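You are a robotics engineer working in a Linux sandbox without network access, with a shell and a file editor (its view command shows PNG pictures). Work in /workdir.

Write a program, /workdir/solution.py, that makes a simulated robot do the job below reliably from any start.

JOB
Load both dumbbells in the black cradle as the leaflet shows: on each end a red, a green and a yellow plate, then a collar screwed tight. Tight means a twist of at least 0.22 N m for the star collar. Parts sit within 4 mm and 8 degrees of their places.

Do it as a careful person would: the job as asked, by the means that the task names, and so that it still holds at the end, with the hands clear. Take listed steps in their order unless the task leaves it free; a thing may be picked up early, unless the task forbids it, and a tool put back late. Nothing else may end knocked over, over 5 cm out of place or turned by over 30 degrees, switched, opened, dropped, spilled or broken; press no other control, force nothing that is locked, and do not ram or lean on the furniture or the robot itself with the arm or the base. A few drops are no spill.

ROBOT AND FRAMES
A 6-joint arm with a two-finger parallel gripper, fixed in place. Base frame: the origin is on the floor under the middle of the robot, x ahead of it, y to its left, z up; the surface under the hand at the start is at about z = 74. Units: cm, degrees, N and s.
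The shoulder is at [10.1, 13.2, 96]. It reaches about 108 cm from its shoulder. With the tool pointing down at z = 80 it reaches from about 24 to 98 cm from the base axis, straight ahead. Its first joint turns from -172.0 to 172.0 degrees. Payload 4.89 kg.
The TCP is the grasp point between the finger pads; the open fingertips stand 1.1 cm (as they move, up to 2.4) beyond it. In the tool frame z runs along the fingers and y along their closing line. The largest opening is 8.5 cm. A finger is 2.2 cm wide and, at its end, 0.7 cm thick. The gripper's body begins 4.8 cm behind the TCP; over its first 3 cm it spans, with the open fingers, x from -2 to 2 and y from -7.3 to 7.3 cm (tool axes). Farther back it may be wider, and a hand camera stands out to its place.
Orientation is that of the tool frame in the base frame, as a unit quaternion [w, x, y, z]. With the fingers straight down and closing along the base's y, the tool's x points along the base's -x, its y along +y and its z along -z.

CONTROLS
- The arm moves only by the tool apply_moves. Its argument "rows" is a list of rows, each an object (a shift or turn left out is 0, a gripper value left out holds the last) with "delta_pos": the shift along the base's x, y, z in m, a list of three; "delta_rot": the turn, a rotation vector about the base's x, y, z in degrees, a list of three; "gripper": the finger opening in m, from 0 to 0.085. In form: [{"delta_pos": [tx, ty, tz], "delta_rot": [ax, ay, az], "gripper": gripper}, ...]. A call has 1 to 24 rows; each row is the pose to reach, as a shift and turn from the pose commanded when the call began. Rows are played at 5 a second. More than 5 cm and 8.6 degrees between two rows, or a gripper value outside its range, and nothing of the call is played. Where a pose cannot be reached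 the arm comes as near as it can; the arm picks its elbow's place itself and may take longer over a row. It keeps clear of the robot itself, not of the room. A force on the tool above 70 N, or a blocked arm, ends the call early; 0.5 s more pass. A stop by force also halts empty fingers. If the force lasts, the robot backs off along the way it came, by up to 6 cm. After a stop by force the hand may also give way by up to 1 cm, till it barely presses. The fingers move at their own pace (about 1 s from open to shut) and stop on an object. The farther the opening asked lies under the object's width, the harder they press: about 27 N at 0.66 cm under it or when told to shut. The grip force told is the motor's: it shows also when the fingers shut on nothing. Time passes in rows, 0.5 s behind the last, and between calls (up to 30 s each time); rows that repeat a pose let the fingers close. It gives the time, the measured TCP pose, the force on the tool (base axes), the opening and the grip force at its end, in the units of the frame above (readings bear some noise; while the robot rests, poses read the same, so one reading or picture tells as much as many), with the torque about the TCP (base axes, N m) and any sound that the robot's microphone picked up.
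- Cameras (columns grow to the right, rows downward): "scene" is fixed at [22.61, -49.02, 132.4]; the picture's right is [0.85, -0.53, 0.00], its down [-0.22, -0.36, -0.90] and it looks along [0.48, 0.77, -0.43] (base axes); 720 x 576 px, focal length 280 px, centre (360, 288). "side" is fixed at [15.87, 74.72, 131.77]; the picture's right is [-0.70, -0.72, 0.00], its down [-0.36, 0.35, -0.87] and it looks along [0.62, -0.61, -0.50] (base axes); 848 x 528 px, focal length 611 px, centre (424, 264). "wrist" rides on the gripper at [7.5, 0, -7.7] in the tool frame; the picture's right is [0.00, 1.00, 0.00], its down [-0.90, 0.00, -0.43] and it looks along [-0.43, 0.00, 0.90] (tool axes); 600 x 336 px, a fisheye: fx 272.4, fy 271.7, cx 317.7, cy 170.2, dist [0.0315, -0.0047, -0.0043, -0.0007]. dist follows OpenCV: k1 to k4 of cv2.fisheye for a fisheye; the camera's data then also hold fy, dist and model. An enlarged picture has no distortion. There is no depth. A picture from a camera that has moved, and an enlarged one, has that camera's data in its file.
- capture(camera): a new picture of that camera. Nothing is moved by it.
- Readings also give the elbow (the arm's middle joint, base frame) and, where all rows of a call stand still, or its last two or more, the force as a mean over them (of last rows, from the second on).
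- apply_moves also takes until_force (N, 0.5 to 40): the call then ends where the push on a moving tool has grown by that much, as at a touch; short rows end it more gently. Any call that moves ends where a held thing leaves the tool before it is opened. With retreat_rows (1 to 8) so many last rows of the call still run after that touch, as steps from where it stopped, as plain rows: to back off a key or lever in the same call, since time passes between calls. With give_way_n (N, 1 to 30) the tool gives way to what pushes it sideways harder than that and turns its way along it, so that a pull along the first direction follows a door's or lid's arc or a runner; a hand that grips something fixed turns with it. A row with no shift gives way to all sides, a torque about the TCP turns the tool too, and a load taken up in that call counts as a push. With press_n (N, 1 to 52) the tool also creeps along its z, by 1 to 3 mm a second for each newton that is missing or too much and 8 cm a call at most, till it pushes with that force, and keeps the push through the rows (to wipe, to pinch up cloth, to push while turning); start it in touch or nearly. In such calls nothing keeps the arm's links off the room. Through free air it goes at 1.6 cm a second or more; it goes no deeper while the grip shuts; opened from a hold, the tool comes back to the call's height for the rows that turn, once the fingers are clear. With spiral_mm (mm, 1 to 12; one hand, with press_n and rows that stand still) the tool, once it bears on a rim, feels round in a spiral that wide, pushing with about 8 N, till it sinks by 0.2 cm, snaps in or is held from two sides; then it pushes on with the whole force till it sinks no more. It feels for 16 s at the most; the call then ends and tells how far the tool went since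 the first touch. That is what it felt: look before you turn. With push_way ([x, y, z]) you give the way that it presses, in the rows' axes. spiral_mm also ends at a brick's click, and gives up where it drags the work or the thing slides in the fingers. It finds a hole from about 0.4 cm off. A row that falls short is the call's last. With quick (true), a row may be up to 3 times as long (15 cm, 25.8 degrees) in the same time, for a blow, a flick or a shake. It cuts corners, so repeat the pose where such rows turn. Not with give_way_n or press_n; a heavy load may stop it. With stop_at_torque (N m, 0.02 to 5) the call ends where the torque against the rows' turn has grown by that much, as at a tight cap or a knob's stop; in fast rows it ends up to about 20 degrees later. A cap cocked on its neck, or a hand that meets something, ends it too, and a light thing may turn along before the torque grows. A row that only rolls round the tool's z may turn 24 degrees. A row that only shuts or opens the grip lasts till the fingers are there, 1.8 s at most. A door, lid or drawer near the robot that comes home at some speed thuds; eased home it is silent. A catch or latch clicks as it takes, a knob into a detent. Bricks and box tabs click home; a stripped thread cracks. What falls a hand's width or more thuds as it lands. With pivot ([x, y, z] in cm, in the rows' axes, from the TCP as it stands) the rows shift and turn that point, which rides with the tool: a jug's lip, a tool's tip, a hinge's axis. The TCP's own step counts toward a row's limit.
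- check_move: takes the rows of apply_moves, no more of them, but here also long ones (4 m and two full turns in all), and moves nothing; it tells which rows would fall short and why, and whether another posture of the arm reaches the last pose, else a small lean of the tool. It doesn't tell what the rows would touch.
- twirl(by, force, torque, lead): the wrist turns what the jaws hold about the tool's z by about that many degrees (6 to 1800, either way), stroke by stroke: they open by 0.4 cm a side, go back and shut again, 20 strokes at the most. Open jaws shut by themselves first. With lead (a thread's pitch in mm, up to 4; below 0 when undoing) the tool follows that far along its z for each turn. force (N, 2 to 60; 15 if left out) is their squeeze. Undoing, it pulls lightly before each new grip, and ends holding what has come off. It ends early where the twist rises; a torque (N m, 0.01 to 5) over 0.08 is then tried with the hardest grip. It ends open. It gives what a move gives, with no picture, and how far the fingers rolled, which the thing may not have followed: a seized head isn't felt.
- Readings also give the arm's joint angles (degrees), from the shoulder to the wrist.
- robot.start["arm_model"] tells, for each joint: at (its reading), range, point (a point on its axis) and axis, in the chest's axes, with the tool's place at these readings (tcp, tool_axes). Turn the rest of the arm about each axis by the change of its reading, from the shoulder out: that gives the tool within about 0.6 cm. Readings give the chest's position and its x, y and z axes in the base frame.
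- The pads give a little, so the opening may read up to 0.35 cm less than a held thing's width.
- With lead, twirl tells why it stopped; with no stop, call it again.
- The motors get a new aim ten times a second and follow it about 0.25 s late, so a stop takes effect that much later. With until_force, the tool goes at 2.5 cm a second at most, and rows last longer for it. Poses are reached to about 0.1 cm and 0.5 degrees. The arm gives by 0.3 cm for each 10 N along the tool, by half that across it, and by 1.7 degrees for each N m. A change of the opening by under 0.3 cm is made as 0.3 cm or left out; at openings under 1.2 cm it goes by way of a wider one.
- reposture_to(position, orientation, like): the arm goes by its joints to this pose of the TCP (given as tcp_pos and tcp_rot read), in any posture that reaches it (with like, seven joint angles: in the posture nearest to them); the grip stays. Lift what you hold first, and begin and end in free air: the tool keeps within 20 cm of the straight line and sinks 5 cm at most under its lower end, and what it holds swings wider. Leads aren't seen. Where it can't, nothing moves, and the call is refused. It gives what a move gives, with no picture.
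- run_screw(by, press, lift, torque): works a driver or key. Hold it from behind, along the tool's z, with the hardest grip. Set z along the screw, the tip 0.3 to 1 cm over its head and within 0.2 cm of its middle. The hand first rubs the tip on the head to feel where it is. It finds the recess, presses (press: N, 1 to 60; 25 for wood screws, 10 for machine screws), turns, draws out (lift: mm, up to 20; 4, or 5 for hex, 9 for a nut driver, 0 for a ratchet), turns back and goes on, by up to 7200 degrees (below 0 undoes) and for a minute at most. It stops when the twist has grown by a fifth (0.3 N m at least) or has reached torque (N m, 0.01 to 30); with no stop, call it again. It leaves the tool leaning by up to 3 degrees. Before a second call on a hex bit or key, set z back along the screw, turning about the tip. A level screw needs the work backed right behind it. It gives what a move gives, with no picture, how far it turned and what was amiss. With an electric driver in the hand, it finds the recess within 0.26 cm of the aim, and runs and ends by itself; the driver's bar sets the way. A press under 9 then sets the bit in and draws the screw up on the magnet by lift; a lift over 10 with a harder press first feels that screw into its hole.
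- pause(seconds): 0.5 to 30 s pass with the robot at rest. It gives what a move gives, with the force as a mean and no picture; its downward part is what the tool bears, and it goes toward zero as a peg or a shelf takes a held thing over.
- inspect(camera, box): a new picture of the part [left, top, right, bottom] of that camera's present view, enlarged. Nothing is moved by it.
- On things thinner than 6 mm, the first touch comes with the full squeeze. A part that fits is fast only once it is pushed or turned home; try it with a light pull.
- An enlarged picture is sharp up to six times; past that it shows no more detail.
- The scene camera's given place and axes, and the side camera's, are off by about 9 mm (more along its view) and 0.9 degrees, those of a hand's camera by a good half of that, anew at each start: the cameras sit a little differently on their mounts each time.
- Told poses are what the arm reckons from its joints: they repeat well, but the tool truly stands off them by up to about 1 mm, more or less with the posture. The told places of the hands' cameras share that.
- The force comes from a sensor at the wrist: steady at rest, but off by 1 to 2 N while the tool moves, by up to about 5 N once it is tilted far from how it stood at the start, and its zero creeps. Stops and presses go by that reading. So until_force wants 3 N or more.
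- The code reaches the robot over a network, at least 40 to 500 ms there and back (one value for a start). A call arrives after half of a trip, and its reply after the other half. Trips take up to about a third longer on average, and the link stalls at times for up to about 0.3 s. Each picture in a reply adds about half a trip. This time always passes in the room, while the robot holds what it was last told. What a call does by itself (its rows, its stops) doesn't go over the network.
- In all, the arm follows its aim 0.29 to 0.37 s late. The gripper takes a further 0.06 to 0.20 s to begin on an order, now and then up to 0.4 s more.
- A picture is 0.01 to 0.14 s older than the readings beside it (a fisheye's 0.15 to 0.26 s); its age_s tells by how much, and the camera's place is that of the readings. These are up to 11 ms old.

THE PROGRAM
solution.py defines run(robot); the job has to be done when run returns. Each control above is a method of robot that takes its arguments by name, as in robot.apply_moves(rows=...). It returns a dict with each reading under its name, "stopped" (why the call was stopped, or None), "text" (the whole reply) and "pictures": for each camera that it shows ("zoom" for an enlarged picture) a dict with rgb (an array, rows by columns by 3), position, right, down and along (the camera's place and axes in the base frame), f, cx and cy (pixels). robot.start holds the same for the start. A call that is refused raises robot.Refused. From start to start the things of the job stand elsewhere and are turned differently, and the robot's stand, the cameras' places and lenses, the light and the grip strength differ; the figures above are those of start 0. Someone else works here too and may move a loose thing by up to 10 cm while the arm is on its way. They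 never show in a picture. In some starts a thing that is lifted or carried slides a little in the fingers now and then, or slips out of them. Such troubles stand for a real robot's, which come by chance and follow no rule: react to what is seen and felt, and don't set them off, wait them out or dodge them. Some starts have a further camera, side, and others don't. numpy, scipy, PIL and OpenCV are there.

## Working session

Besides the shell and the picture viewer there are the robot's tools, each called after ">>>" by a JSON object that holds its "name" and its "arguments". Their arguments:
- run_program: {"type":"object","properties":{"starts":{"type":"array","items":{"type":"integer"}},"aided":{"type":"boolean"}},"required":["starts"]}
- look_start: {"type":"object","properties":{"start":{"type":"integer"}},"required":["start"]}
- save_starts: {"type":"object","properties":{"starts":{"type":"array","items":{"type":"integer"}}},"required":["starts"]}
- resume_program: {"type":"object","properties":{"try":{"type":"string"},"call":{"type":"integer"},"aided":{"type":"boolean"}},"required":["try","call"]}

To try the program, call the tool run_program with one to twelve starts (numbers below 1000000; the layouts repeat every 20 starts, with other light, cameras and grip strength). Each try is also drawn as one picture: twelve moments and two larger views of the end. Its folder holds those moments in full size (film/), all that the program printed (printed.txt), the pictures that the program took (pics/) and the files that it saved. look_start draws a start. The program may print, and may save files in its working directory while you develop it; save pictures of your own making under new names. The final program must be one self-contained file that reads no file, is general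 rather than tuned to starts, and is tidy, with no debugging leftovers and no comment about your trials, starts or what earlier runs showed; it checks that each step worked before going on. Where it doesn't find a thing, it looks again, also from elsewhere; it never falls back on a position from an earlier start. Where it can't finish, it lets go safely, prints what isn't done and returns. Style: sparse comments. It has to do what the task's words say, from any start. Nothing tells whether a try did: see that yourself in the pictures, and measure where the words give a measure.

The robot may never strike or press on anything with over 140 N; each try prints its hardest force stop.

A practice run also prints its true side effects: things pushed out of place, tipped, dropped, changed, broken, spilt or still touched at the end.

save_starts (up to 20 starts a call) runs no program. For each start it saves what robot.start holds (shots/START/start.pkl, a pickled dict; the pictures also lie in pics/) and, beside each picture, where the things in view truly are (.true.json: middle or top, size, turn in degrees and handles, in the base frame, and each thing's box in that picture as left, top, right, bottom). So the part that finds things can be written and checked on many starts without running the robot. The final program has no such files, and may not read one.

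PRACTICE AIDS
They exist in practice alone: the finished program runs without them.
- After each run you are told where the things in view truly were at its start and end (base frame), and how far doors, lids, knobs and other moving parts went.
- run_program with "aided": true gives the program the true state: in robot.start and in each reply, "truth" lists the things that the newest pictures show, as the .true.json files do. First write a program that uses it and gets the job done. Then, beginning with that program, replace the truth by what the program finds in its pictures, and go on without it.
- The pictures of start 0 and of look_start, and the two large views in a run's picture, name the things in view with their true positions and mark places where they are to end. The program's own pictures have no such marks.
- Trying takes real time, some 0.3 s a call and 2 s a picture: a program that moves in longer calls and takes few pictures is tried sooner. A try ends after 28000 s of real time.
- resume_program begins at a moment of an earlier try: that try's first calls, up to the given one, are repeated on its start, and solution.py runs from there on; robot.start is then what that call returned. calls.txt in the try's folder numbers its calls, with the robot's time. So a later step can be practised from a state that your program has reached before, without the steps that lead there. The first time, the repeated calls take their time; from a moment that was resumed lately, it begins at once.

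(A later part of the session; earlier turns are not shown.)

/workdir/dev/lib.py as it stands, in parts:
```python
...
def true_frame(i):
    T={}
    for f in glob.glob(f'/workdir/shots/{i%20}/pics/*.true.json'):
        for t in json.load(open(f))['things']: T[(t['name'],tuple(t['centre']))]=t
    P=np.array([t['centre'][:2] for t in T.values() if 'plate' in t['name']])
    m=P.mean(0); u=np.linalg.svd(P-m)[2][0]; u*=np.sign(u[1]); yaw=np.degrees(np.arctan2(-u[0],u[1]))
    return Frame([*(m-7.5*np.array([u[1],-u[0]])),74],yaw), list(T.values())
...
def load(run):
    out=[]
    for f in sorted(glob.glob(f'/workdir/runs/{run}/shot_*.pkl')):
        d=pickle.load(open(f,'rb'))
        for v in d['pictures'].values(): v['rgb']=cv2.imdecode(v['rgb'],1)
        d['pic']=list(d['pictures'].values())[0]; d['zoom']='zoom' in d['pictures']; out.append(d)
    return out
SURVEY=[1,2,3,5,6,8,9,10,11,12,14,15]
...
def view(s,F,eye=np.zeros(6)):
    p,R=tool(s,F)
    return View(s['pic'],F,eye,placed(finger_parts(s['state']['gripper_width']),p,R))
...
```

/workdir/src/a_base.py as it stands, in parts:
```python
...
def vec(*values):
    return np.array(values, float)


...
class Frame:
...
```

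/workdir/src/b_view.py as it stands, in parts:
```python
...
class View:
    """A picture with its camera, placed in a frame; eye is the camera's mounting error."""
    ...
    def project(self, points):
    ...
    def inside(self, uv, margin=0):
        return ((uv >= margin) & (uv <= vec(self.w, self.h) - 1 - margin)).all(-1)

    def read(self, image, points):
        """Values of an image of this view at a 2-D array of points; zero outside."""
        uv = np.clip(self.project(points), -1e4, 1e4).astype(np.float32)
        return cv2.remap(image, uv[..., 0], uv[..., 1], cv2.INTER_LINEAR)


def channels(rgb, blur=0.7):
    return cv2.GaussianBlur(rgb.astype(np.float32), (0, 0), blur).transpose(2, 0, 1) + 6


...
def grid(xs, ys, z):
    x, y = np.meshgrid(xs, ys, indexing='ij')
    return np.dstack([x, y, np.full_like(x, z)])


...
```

View /workdir/pics/m.png

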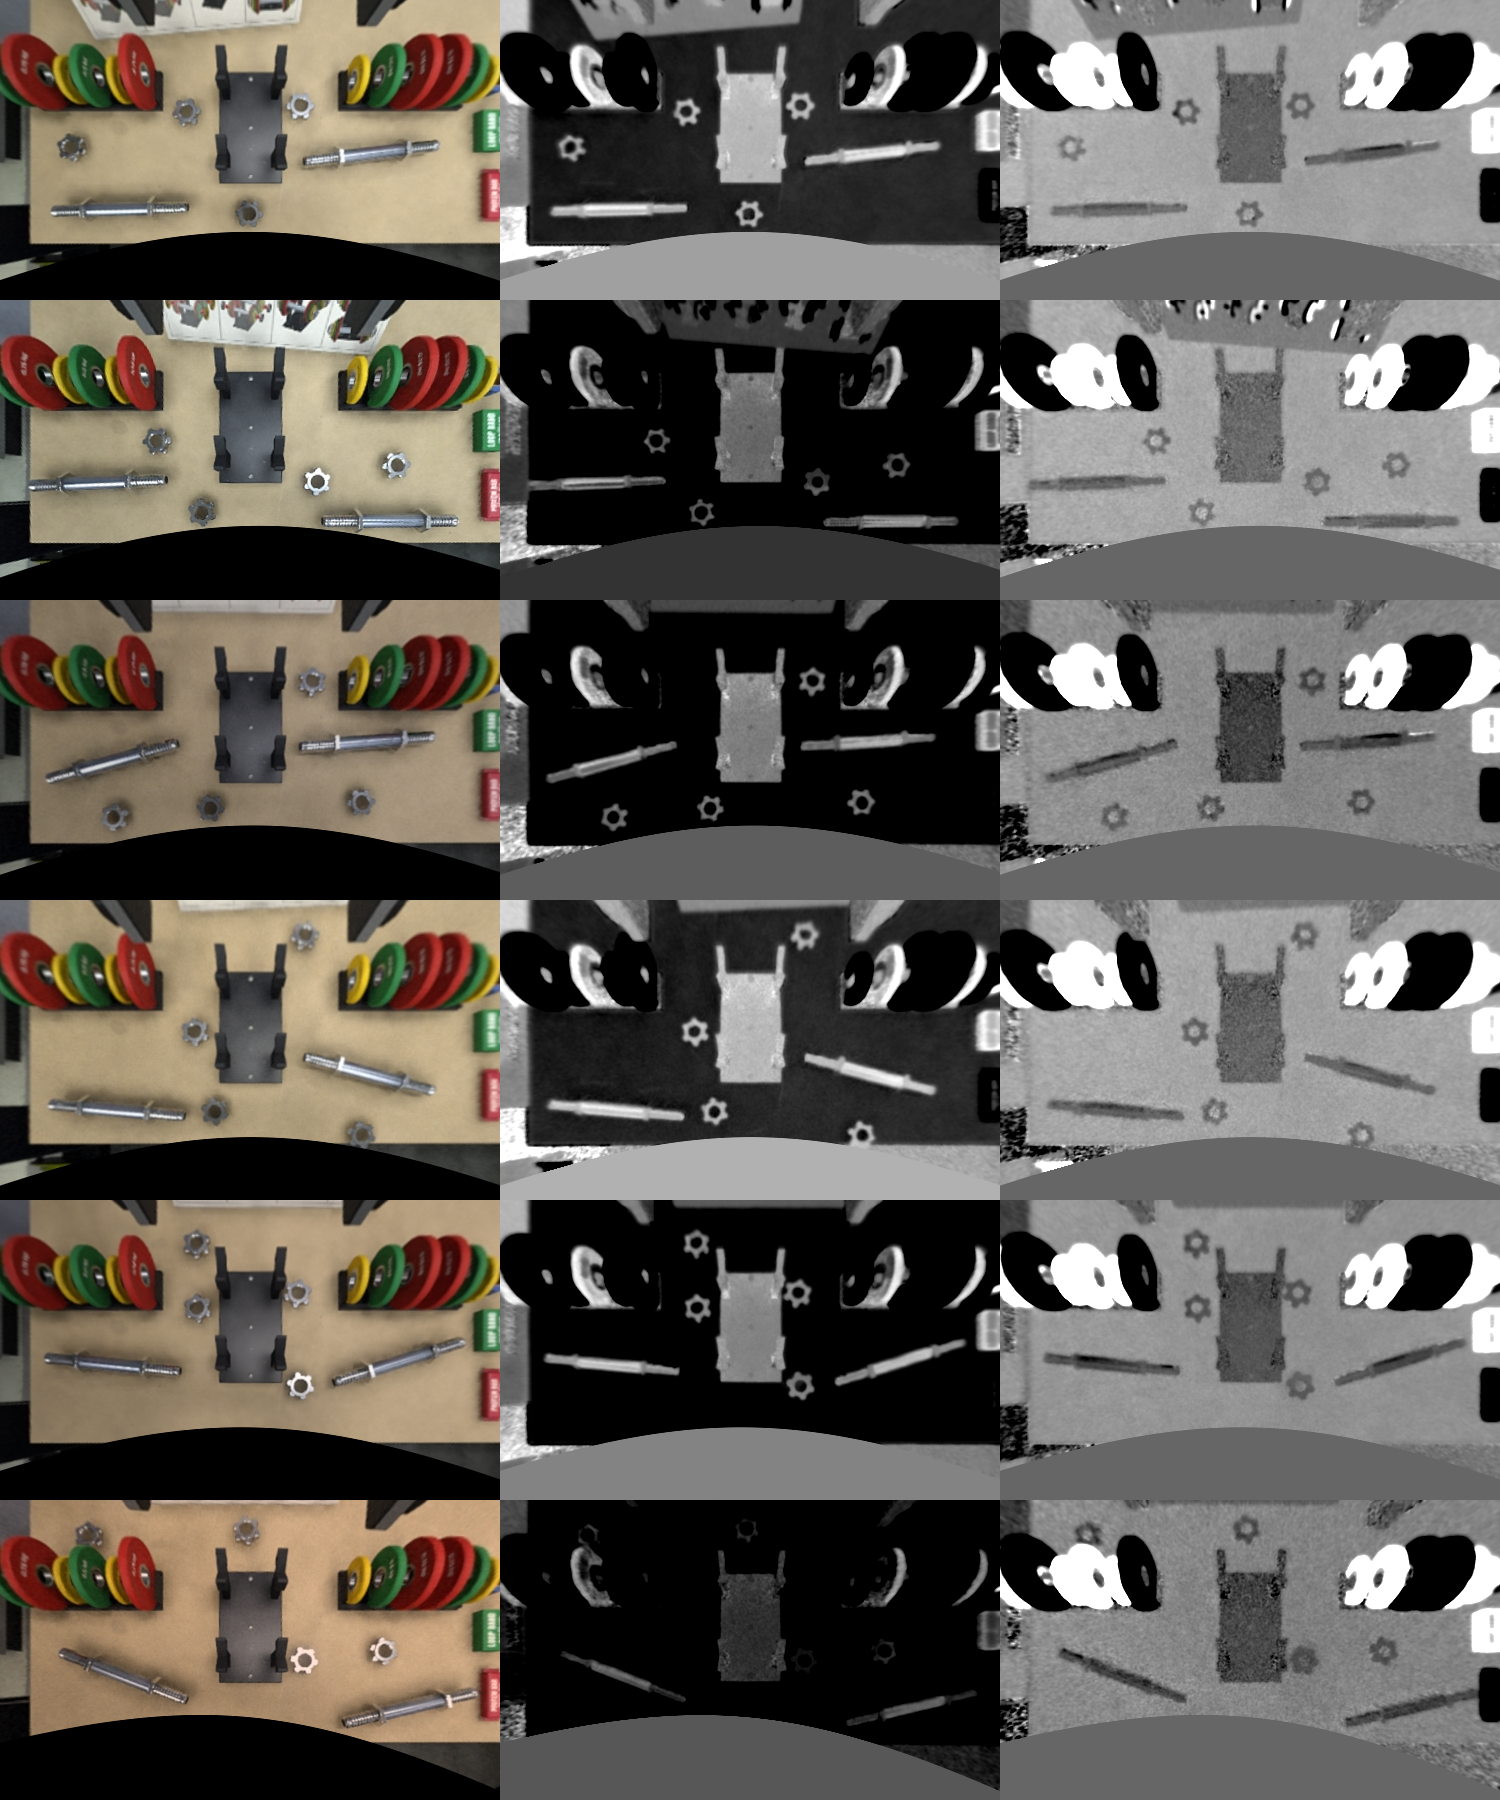

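```bash
cd /workdir/dev && cat > t9.py <<'E'
from lib import *
C=pickle.load(open('cal.pkl','rb'))
for i in SURVEY:
    S=load(f'011_start{i}'); F=Frame(*C[i][:2]); eye=C[i][2]; out=[]; lv=[]
    for s in S:
        v=view(s,F,eye); r,g,b=channels(v.rgb); ch=np.log(r/b)
        G=grid(np.arange(-28,0,.5),np.arange(-40,40,.5),0); G2=grid(np.arange(-12,14,.5),np.r_[np.arange(-17,-9,.5),np.arange(9,17,.5)],0)
        G=np.concatenate([G.reshape(-1,1,3),G2.reshape(-1,1,3)])
        ok=v.inside(v.project(G),5)&(v.read(r,G)>60)
        out.append(np.percentile(v.read(ch,G)[ok],60) if ok.sum()>50 else np.nan); lv.append(np.percentile(v.read(r,G)[ok],60) if ok.sum()>50 else 0)
    print(i,np.array(out)); 
    if i in(1,12): print('   ',np.array(lv).round())
E
python3 t9.py; cat ex7.py ex8.py | head -90
```

```text
1 [0.32 0.29 0.32 0.31 0.33 0.33 0.33 0.33 0.32 0.33 0.3  0.33 0.32 0.32 0.3  0.34 0.3  0.32 0.31]
    [146. 194. 144. 162. 143. 135. 133. 143. 143. 133. 176. 141. 160. 153. 172. 142. 170. 136. 185.]
2 [0.3  0.28 0.29 0.29 0.31 0.3  0.31 0.3  0.3  0.3  0.28 0.3  0.29 0.3  0.28 0.31 0.28 0.3  0.29]
3 [0.36 0.34 0.35 0.34 0.36 0.36 0.36 0.36 0.35 0.36 0.33 0.36 0.35 0.35 0.34 0.36 0.33 0.35 0.34]
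5 [0.26 0.24 0.25 0.25 0.26 0.26 0.27 0.26 0.26 0.26 0.25 0.26 0.25 0.26 0.25 0.27 0.25 0.26 0.25]
6 [0.35 0.32 0.34 0.33 0.36 0.35 0.35 0.34 0.34 0.35 0.32 0.34 0.34 0.34 0.33 0.36 0.32 0.34 0.33]
8 [0.33 0.32 0.33 0.32 0.34 0.34 0.34 0.34 0.33 0.34 0.32 0.34 0.32 0.33 0.32 0.34 0.32 0.33 0.33]
9 [0.36 0.33 0.35 0.34 0.36 0.36 0.37 0.35 0.35 0.36 0.34 0.36 0.35 0.36 0.34 0.37 0.35 0.36 0.35]
10 [0.36 0.34 0.36 0.35 0.37 0.36 0.37 0.36 0.36 0.36 0.34 0.37 0.36 0.36 0.34 0.37 0.34 0.37 0.35]
11 [0.34 0.31 0.33 0.32 0.35 0.34 0.35 0.34 0.33 0.34 0.32 0.35 0.33 0.34 0.32 0.35 0.32 0.34 0.33]
12 [0.31 0.29 0.3  0.29 0.32 0.31 0.32 0.31 0.3  0.31 0.29 0.32 0.3  0.31 0.29 0.32 0.3  0.3  0.3 ]
    [117. 148. 124. 140. 122. 121. 114. 131. 124. 126. 150. 113. 131. 120. 136. 107. 138. 115. 131.]
14 [0.46 0.45 0.45 0.45 0.48 0.47 0.47 0.47 0.46 0.47 0.44 0.46 0.45 0.46 0.45 0.48 0.45 0.46 0.45]
15 [0.39 0.37 0.38 0.37 0.4  0.39 0.39 0.39 0.38 0.39 0.36 0.39 0.38 0.38 0.37 0.4  0.37 0.39 0.38]
def col(a):
    return [t for t in a.last['truth'] if 'collar' in t['name'] and t['centre'][0]<91][0]
def Rrows(a, seq, **kw):
    rows=[]
    for (p,R),g in seq:
        rows+=a.rows([(p,R)],g)
    a.last=a.robot.apply_moves(rows=rows,**kw)
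    a.p,a.R=seq[-1][0]
    if a.last['stopped']: a.sync()
def run(robot):
    a = Arm(robot); robot.capture(camera='side'); sgn=-1
    def cc(al):
        c=col_in_tool(al,0,.3); c[2]+=ext(5.8)-ext(5.1); return c
    a.go(grip=7,hold=3); a.show('open'); tc(a)
    a.go(a.p+[0,-3,2]); a.go(a.p+[-3,0,3],Rbar(sgn,45,0),hold=3); a.sync(); a.show('back'); tc(a)
    al=50; c=cc(al); d=13.2
    a.go(*pose(sgn,al,0,d+2,c)); robot.inspect(camera='wrist', box=[218,130,418,330])
    a.go(*pose(sgn,al,0,d,c),hold=2); a.show('in')
    hi=50; lo=-10; ph=0
    def tq():
        r=a.last; arm=np.array(r['tcp_pos'])-[86,0,84.5]
        print('     axis torque %.2f'%(r['ft_torque'][1]+np.cross(arm/100,r['wrist_force'])[1]))
    for k in range(22):
        d=6.7-col(a)['centre'][1] if k<14 else max(11.5,6.7-col(a)['centre'][1])
        if k==0: hi,lo=38.5,-10
        else: hi,lo=50,-10
        if d>11.75:
            seq=[(pose(sgn,al,ph,d,c),7)]*2+[(pose(sgn,al,f,d,c),7) for f in np.linspace(ph,hi,9)[1:]]+[(pose(sgn,al,hi,d,c),7)]+[(pose(sgn,al,hi,d,c),0)]*2
            seq+=[(pose(sgn,al,f,d-(hi-f)/360*.635,c),0) for f in list(np.linspace(hi,lo,9)[1:])+[lo,lo]]
            Rrows(a,seq); a.show('stroke %d'%k); tq(); tc(a); ph=lo
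        else:
            seq=[(pose(sgn,al,ph,d,c),7)]*2+[(pose(sgn,al,f,d,c),7) for f in np.linspace(ph,hi,9)[1:]]+[(pose(sgn,al,hi,d,c),7)]+[(pose(sgn,al,hi,d,c),0)]*3
            Rrows(a,seq); a.show('regrip %d'%k); tq(); tc(a)
            for f in np.linspace(hi,lo,7)[1:]:
                a.play([pose(sgn,al,g,max(11.5,d-(hi-g)/360*.635),c) for g in (f+5,f,f,f)]); a.show('  phi %d'%f); tq(); tc(a)
            ph=lo
            robot.inspect(camera='wrist', box=[218,130,418,330])
            a.shots.append(1)
            if len(a.shots)>=4: break
    a.go(grip=7,hold=3); a.show('open'); tc(a)
    a.go(a.p+[0,-3,2]); snap(a,[86,7,84]); truth(a,[86,7,84.5],14)
def col(a):
    return [t for t in a.last['truth'] if 'collar' in t['name'] and t['centre'][0]<91][0]
def Rrows(a, seq, **kw):
    rows=[]
    for (p,R),g in seq:
        rows+=a.rows([(p,R)],g)
    a.last=a.robot.apply_moves(rows=rows,**kw)
    a.p,a.R=seq[-1][0]
    if a.last['stopped']: a.sync()
def run(robot):
    a = Arm(robot); robot.capture(camera='side'); sgn=-1
    def cc(al):
        c=col_in_tool(al,0,.3); c[2]+=ext(5.8)-ext(5.1); return c
    a.go(grip=7.2,hold=3); a.show('open'); print(a.last['text']); tc(a); a.sync()
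    d=13.2
    for f in (-15,-10,-5,0,5,10): a.go(*pose(sgn,35,f,d,cc(35)))
    a.show('rot'); tc(a)
    for al in (40,45): a.go(*pose(sgn,al,10,d,cc(al)))
    a.go(hold=2); a.show('al'); tc(a)
    c=cc(al); robot.inspect(camera='wrist', box=[218,130,418,330])
    ph=10; n=0
    def tq():
        r=a.last; arm=np.array(r['tcp_pos'])-[86,0,84.5]
        cp=np.array(r['tcp_pos'])+quat_R(r['tcp_rot'])@c
        print('     axis torque %.2f'%(r['ft_torque'][1]+np.cross(arm/100,r['wrist_force'])[1]), 'held centre', cp.round(2), r.get('sound'))
    for k in range(40):
        d=6.7-col(a)['centre'][1]
        if col(a)['centre'][2]<83: print('LOST'); break
        hi,lo=(38.5,0) if k==0 else (60,0)
        seq=[(pose(sgn,al,ph,d,c),7)]*2+[(pose(sgn,al,f,d,c),7) for f in np.linspace(ph,hi,9)[1:]]+[(pose(sgn,al,hi,d,c),7)]+[(pose(sgn,al,hi,d,c),0)]*2
        if d>11.65:
            seq+=[(pose(sgn,al,f,d-.15-(hi-f)/360*.635,c),0) for f in list(np.linspace(hi,lo,9)[1:])+[lo,lo,lo]]
            Rrows(a,seq); a.show('stroke %d'%k); tq(); tc(a); ph=lo
            if k%4==0: robot.inspect(camera='wrist', box=[218,130,418,330])
        else:
            Rrows(a,seq+seq[-1:]*2); a.show('regrip %d'%k); tq(); tc(a)
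            for f in np.linspace(hi,lo,7)[1:]:
                a.play([pose(sgn,al,g,max(11.45,d-.1-(hi-g)/360*.635),c) for g in (f+5,f,f,f)]); a.show('  phi %d'%f); tq(); tc(a)
            ph=lo
            robot.inspect(camera='wrist', box=[218,130,418,330])
            n+=1
            if n>=6: break
    a.go(grip=7,hold=3); a.show('open'); tc(a)
    a.go(a.p+[0,-3,2]); snap(a,[86,7,84]); print('\n'*30)
```

```bash
cd /workdir/dev && cat > t10.py <<'E'
from lib import *
from scipy.optimize import least_squares
for i,pts in ((5,[((90,158),(311,136)),((340,47),(519,155))]),(12,[((12,150),(313,109)),((275,62),(506,137)),((133,360),(255,265))])):
    st=pickle.load(open(f'../shots/{i}/start.pkl','rb')); F,_=true_frame(i)
    V=[View(st['pictures'][k],F) for k in('scene','side')]
    for a in pts:
        uv=[v.project([15,0,10]).astype(int)+(vec(*q)-[300,250])*(r*2/500) for v,q,r in zip(V,a,(130,260))]
        r=least_squares(lambda p:np.concatenate([v.project(p)-u for v,u in zip(V,uv)]),[25,0,20]); print(i,r.x,r.fun)
E
python3 t10.py
```

```text
5 [32.98 15.06 26.17] [ 0.19  1.51  0.56 -0.96]
5 [ 29.55 -26.37  26.18] [ 0.06  2.62  0.47 -1.02]
12 [37.94 25.16 26.95] [-0.66 -5.01 -1.76  3.97]
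12 [ 38.46 -16.54  26.84] [-0.41 -5.49 -0.93  2.62]
12 [24.72 24.9  -1.36] [-0.4  -1.13 -0.54  0.6 ]
```

```bash
cd /workdir/dev && cat ex2.py ex3.py ex4.py ex5.py ex6.py | cut -c1-220
```

```text
CAMP=np.array([7.5,0,-7.7]); CAMD=np.array([-0.43,0,0.903])
def look_pose(target, dist, yaw, pitch=0, roll=0):
    R = rot(Z,yaw) @ rot(X,roll) @ rot(Y,pitch) @ DOWN
    d = np.array([-0.2,0,0.98])
    cam = np.array(target) - R @ d * dist
    return cam - R @ CAMP, R
def run(robot):
    a = Arm(robot)
    C=[79.5,7,77]
    for yaw,pitch,roll,dist in [(0,10,0,30),(0,-15,0,30),(45,5,0,30),(90,5,0,30),(90,-20,0,30),(45,-20,0,28),(-45,5,0,30),(-90,5,0,30),(-90,-20,0,30),(-45,-20,0,28),(0,0,25,28),(0,0,-25,28)]:
        p,R = look_pose(C,dist,yaw,pitch,roll)
        a.go(p,R,hold=2); a.show()
        a.keep(robot.capture(camera='wrist'),'c')
        a.keep(robot.inspect(camera='wrist', box=[190,0,446,230]),'z')
    for T in ([86.5,32,79],[86.5,-22,79]):
      for yaw,pitch,roll,dist in [(0,-10,0,30),(0,-25,25,30),(0,-25,-25,30)]:
        p,R = look_pose(T,dist,yaw,pitch,roll)
        a.go(p,R,hold=2); a.show()
        a.keep(robot.inspect(camera='wrist', box=[190,0,446,230]),'rack')
    a.go([65,-10,100],DOWN)
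    for T in ([70.7,-17.1,76.1],[60.5,36.4,76.1]):
      for yaw,pitch,roll,dist in [(0,10,0,28),(80,10,0,24)]:
        p,R = look_pose(T,dist,yaw,pitch,roll)
        a.go(p,R,hold=2); a.show()
        a.keep(robot.inspect(camera='wrist', box=[170,0,466,230]),'bar')
    a.go([60,0,100],DOWN)
    for g in (8.5,5.5,3,1.3,0):
        a.go(grip=g,hold=6); a.show()
        a.keep(robot.inspect(camera='wrist', box=[170,130,466,336]),'finger')
        a.keep(robot.inspect(camera='side', box=[500,20,700,250]),'fingerside')
def truth(a, near, rad=4):
    r = a.robot.capture(camera='side')
    for t in r['truth']:
        if np.linalg.norm(np.array(t['centre'])-near) < rad: print('   T', t['name'], t['centre'], t['yaw'], t['tilt'], t['size'])
def snap(a, p, half=60, cam='side'):
    c = a.robot.start['pictures'][cam]
    d = np.array(p)-c['position']; u = d@c['right']/(d@c['along'])*c['f']+c['cx']; v = d@c['down']/(d@c['along'])*c['f']+c['cy']
    return a.robot.inspect(camera=cam, box=[int(u-half*1.5),int(v-half),int(u+half*1.5),int(v+half)])
ZB=84.7
def run(robot):
    a = Arm(robot)
    for (x,y,yaw),bx in (((70.7,-17.1,-10.5),86),((60.5,36.4,5.5),72)):
        R = rot(Z,yaw+90)@DOWN
        a.go([x,y,100],R,grip=6); a.go([x,y,76.9],hold=1); a.show('at bar')
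        a.go(grip=0,hold=3); a.show('gripped')
        a.go([x,y,92],hold=2); a.show('lifted')
        a.go([bx,7,92],rot(Z,90)@DOWN,hold=2); a.show('over')
        a.go([bx,7,86.5],hold=2); a.show('near')
        for k in range(5):
            a.go(a.p-[0,0,.3],hold=2); a.show('down')
            if a.last['wrist_force'][2]>1: break
        a.go(grip=6,hold=3); a.show('open')
        a.go([bx,7,100]); truth(a,[bx,7,ZB])
    snap(a,[79,7,83])
    plates={'r':([26.5,44.1],[-21.3,-25.7],80.35,5.75,1.4,2.8,7.45),'g':([35.3,48.5],[-16.9,-30.1],79.55,4.95,1.3,1.9,11.0),'y':([30.9,39.7],[-12.5,-34.5],78.55,3.95,1.1,1.8,11.8)}
    for col in 'rgy':
        L,Rr,zc,rad,th,rt,rel=plates[col]
        for i,bx in enumerate((86,72)):
          for sgn,ys in ((1,L),(-1,Rr)):
            y=ys[i]; R=rot(Y,-12)@DOWN
            off=np.array([0,0,rt+1.5])-R@[0,0,0.9]
            c=np.array([86.5,y,zc])
            a.go(c+off+[-2,0,14],R,grip=3.0); a.go(c+off+[0,0,5]); a.go(c+off,step=2,hold=1); a.show(col+' at plate')
            a.go(grip=0,hold=3); a.show('gripped')
            a.go(a.p+[0,0,13],hold=2); a.show('lifted')
            t=np.array([bx,7+sgn*15,ZB])
            a.go(t+off+[0,0,8]); a.go(t+off,hold=2); a.show('before')
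            if i==0 and sgn==1: snap(a,t,50); robot.inspect(camera='wrist', box=[170,60,466,300])
            for d in (13.6,13.0,12.3,rel) if i==0 else (rel,):
                a.go(np.array([bx,7+sgn*d,ZB])+off,step=.5,hold=2,until_force=8); a.show('in %.1f'%d)
            if i==0 and sgn==1: snap(a,t,50)
            a.go(grip=th+.7,hold=3); a.show('open')
            a.go(a.p+[0,0,6],step=2)
            truth(a,[bx,7+sgn*9,ZB],4)
            if col!='r':
                R2=rot(X,-sgn*25)@R
                tip=lambda d,h: np.array([bx,7+sgn*d,ZB+h])-R2@[0,0,2.4]
                a.go(tip(14.5,8),R2,grip=0); a.go(tip(14.5,2.0),hold=2); a.show('behind')
                a.go(tip(9,2.0),step=.4,until_force=8); a.show('pushed'); print('  tip',(np.array(a.last['tcp_pos'])+R2@[0,0,2.4]-[bx,7,ZB]).round(2))
                if i==0 and sgn==1: snap(a,t,50)
                a.go(a.p+[0,sgn*1,0]); a.go(a.p+[0,0,8])
                truth(a,[bx,7,ZB],13)
            a.go(a.p+[0,0,4])
    snap(a,[79,7,83])
def run(robot):
    a = Arm(robot); robot.capture(camera='side')
    plates={'g':([35.3,48.5],[-16.9,-30.1],79.55,4.95,1.3,2.4,11.0),'y':([30.9,39.7],[-12.5,-34.5],78.55,3.95,1.1,1.8,11.8)}
    bx=86
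    for col in 'gy':
        L,Rr,zc,rad,th,rt,rel=plates[col]
        for sgn,ys in ((1,L),(-1,Rr)):
            y=ys[0]; R=rot(Y,-12)@DOWN
            off=np.array([0,0,rt+1.5])-R@[0,0,0.9]
            c=np.array([86.5,y,zc])
            a.go(c+off+[-2,0,14],R,grip=3.0); a.sync(); a.go(c+off+[0,0,5]); a.go(c+off,step=2,hold=1); a.show(col+' at plate')
            a.go(grip=0,hold=3); a.show('gripped')
            a.go(a.p+[0,0,13])
            t=np.array([bx,7+sgn*15,ZB])
            a.go(t+off+[0,0,8]); a.go(t+off,hold=2); a.show('before'); truth(a,t,2)
            for d in (13.0,rel+.4,rel):
                a.go(np.array([bx,7+sgn*d,ZB])+off,step=.5,hold=2); a.show('in %.1f'%d); truth(a,[bx,7+sgn*10,ZB],4)
            a.go(grip=th+.7,hold=3); a.show('open')
            a.go(a.p+[0,0,6],step=2)
            truth(a,[bx,7+sgn*10,ZB],4)
            seat=9.45 if col=='g' else 10.55
            if sgn==1:
                R2=rot(X,-sgn*25)@R
                tip=lambda d,h: np.array([bx,7+sgn*(d+.65),ZB+h])-R2@[0,0,2.4]
                a.go(tip(14,8),R2,grip=0); a.go(tip(13,1.6),hold=2); a.show('behind')
                for d in np.arange(rel+th/2,seat-.5,-.4):
                    a.go(tip(d,1.6),step=.2,hold=2); a.show('push %.1f'%d); truth(a,[bx,7+sgn*10,ZB],4)
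            else:
                R2=rot(Y,-12)@rot(X,-sgn*30)@rot(Z,-90*sgn)@DOWN
                tip=lambda d,h: np.array([bx,7+sgn*d,ZB+h])-R2@[-1.1,0,2.3]
                a.go(tip(14,8),R2,grip=3.2); a.go(tip(13,.6),hold=2); a.show('behind')
                for d in np.arange(rel+th/2,seat-.5,-.4):
                    a.go(tip(d,.6),step=.2,hold=2); a.show('straddle %.1f'%d); truth(a,[bx,7+sgn*10,ZB],4)
            snap(a,t)
            a.go(a.p+[0,sgn*1,0]); a.go(a.p+[0,0,12]); truth(a,[bx,7,ZB],13)
    a.go([70,10,100],DOWN,grip=7)
def run(robot):
    a = Arm(robot); robot.capture(camera='side')
    al=35; c=col_in_tool(al,.4); sgn=-1
    R=rot(Z,125)@rot(Y,al)@DOWN
    p=np.array([67.2,16,74.9])-R@c
    a.go(p+[-2,3,20],R,grip=7); a.sync(); a.go(p+[0,0,4]); robot.inspect(camera='wrist', box=[218,20,418,220]); a.go(p,step=1,hold=2); a.show('at'); tc(a)
    a.go(grip=0,hold=3); a.show('grip'); tc(a); snap(a,p)
    a.go(p+[-3,2,20],hold=2); a.show('up'); tc(a); robot.inspect(camera='wrist', box=[218,20,418,220])
    p,R=pose(sgn,al,65,17,c)
    a.go(p+[0,0,12],R); a.sync(); a.go(p,R); a.go(*pose(sgn,al,65,14.6,c),hold=2); a.show('before'); tc(a); robot.inspect(camera='wrist', box=[218,20,418,220])
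    for d in np.arange(14.1,11.2,-.3):
        a.go(*pose(sgn,al,65,d,c),step=.2,hold=2); a.show('d %.1f'%d); tc(a)
        if abs(a.last['wrist_force'][1])>9: break
    print(a.last['text'])
    robot.inspect(camera='wrist', box=[218,20,418,220])
    for ph in (50,35,20,5,-10):
        p0=ph+15
        a.play([pose(sgn,al,f,d,c) for f in (p0-5,p0-10,ph,ph,ph)]); a.show('phi %d'%ph); tc(a)
    robot.inspect(camera='wrist', box=[218,20,418,220])
def col(a):
    return [t for t in a.last['truth'] if 'collar' in t['name'] and t['centre'][0]<91][0]
def run(robot):
    a = Arm(robot); robot.capture(camera='side')
    first=True
    for al,r0,tip,low in ((0,1.1,0,.2),(35,0,1,.25),(35,.4,0,.25),(45,0,1,.25),(20,.9,0,.25),(35,0,1,.25)):
        t=col(a); c=col_in_tool(al,r0,low); yaw=t['yaw']+30*tip
        yaw=yaw+60*round((105-yaw)/60)
        if tip: c[2]+=ext(5.8)-ext(5.1)
        R=rot(Z,yaw)@rot(Y,al)@DOWN
        p=np.array(t['centre'])-R@c
        print('=====',al,r0,tip)
        if first: a.go(p+[-2,3,20],R,grip=7.2); a.sync()
        a.go(p+[0,0,3],R,grip=7.2); a.go(p,step=1,hold=1)
        a.go(grip=0,hold=3); a.show('grip'); tc(a)
        a.go(p+[0,0,1.5],hold=2); a.show('up'); tc(a); robot.inspect(camera='wrist', box=[218,130,418,330])
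        if first: p=p+[-9,3,0]
        else:
            a.play([(p+[0,0,1.5+3*(k%2)],R) for k in range(10)]+[(p+[0,0,1.5],R)]*10); a.show('wig'); tc(a)
        first=False
        a.go(p+[0,0,1.5])
        if al==35 and tip and yaw and len(a.shots): break
        if al==45: a.shots.append(1)
        a.go(p,hold=1); a.go(grip=7.2,hold=2); a.go(p+[0,0,3])
    sgn=-1
    a.go(a.p+[0,0,18]); a.show(); tc(a)
    p,R=pose(sgn,al,20,16,c)
    a.go(p+[0,0,12],R); a.sync(); a.go(p,R); a.go(*pose(sgn,al,20,14.6,c),hold=2); a.show('before'); tc(a); robot.inspect(camera='wrist', box=[218,130,418,330])
    for d in np.arange(14.1,11.2,-.3):
        a.go(*pose(sgn,al,20,d,c),step=.2,hold=2); a.show('d %.1f'%d); tc(a)
        if abs(a.last['wrist_force'][1])>9: break
    robot.inspect(camera='wrist', box=[218,130,418,330])
    for ph in (5,-10,-25):
        p0=ph+15
        a.play([pose(sgn,al,f,d,c) for f in (p0-5,p0-10,ph,ph,ph)]); a.show('phi %d'%ph); tc(a)
    robot.inspect(camera='wrist', box=[218,130,418,330])
```

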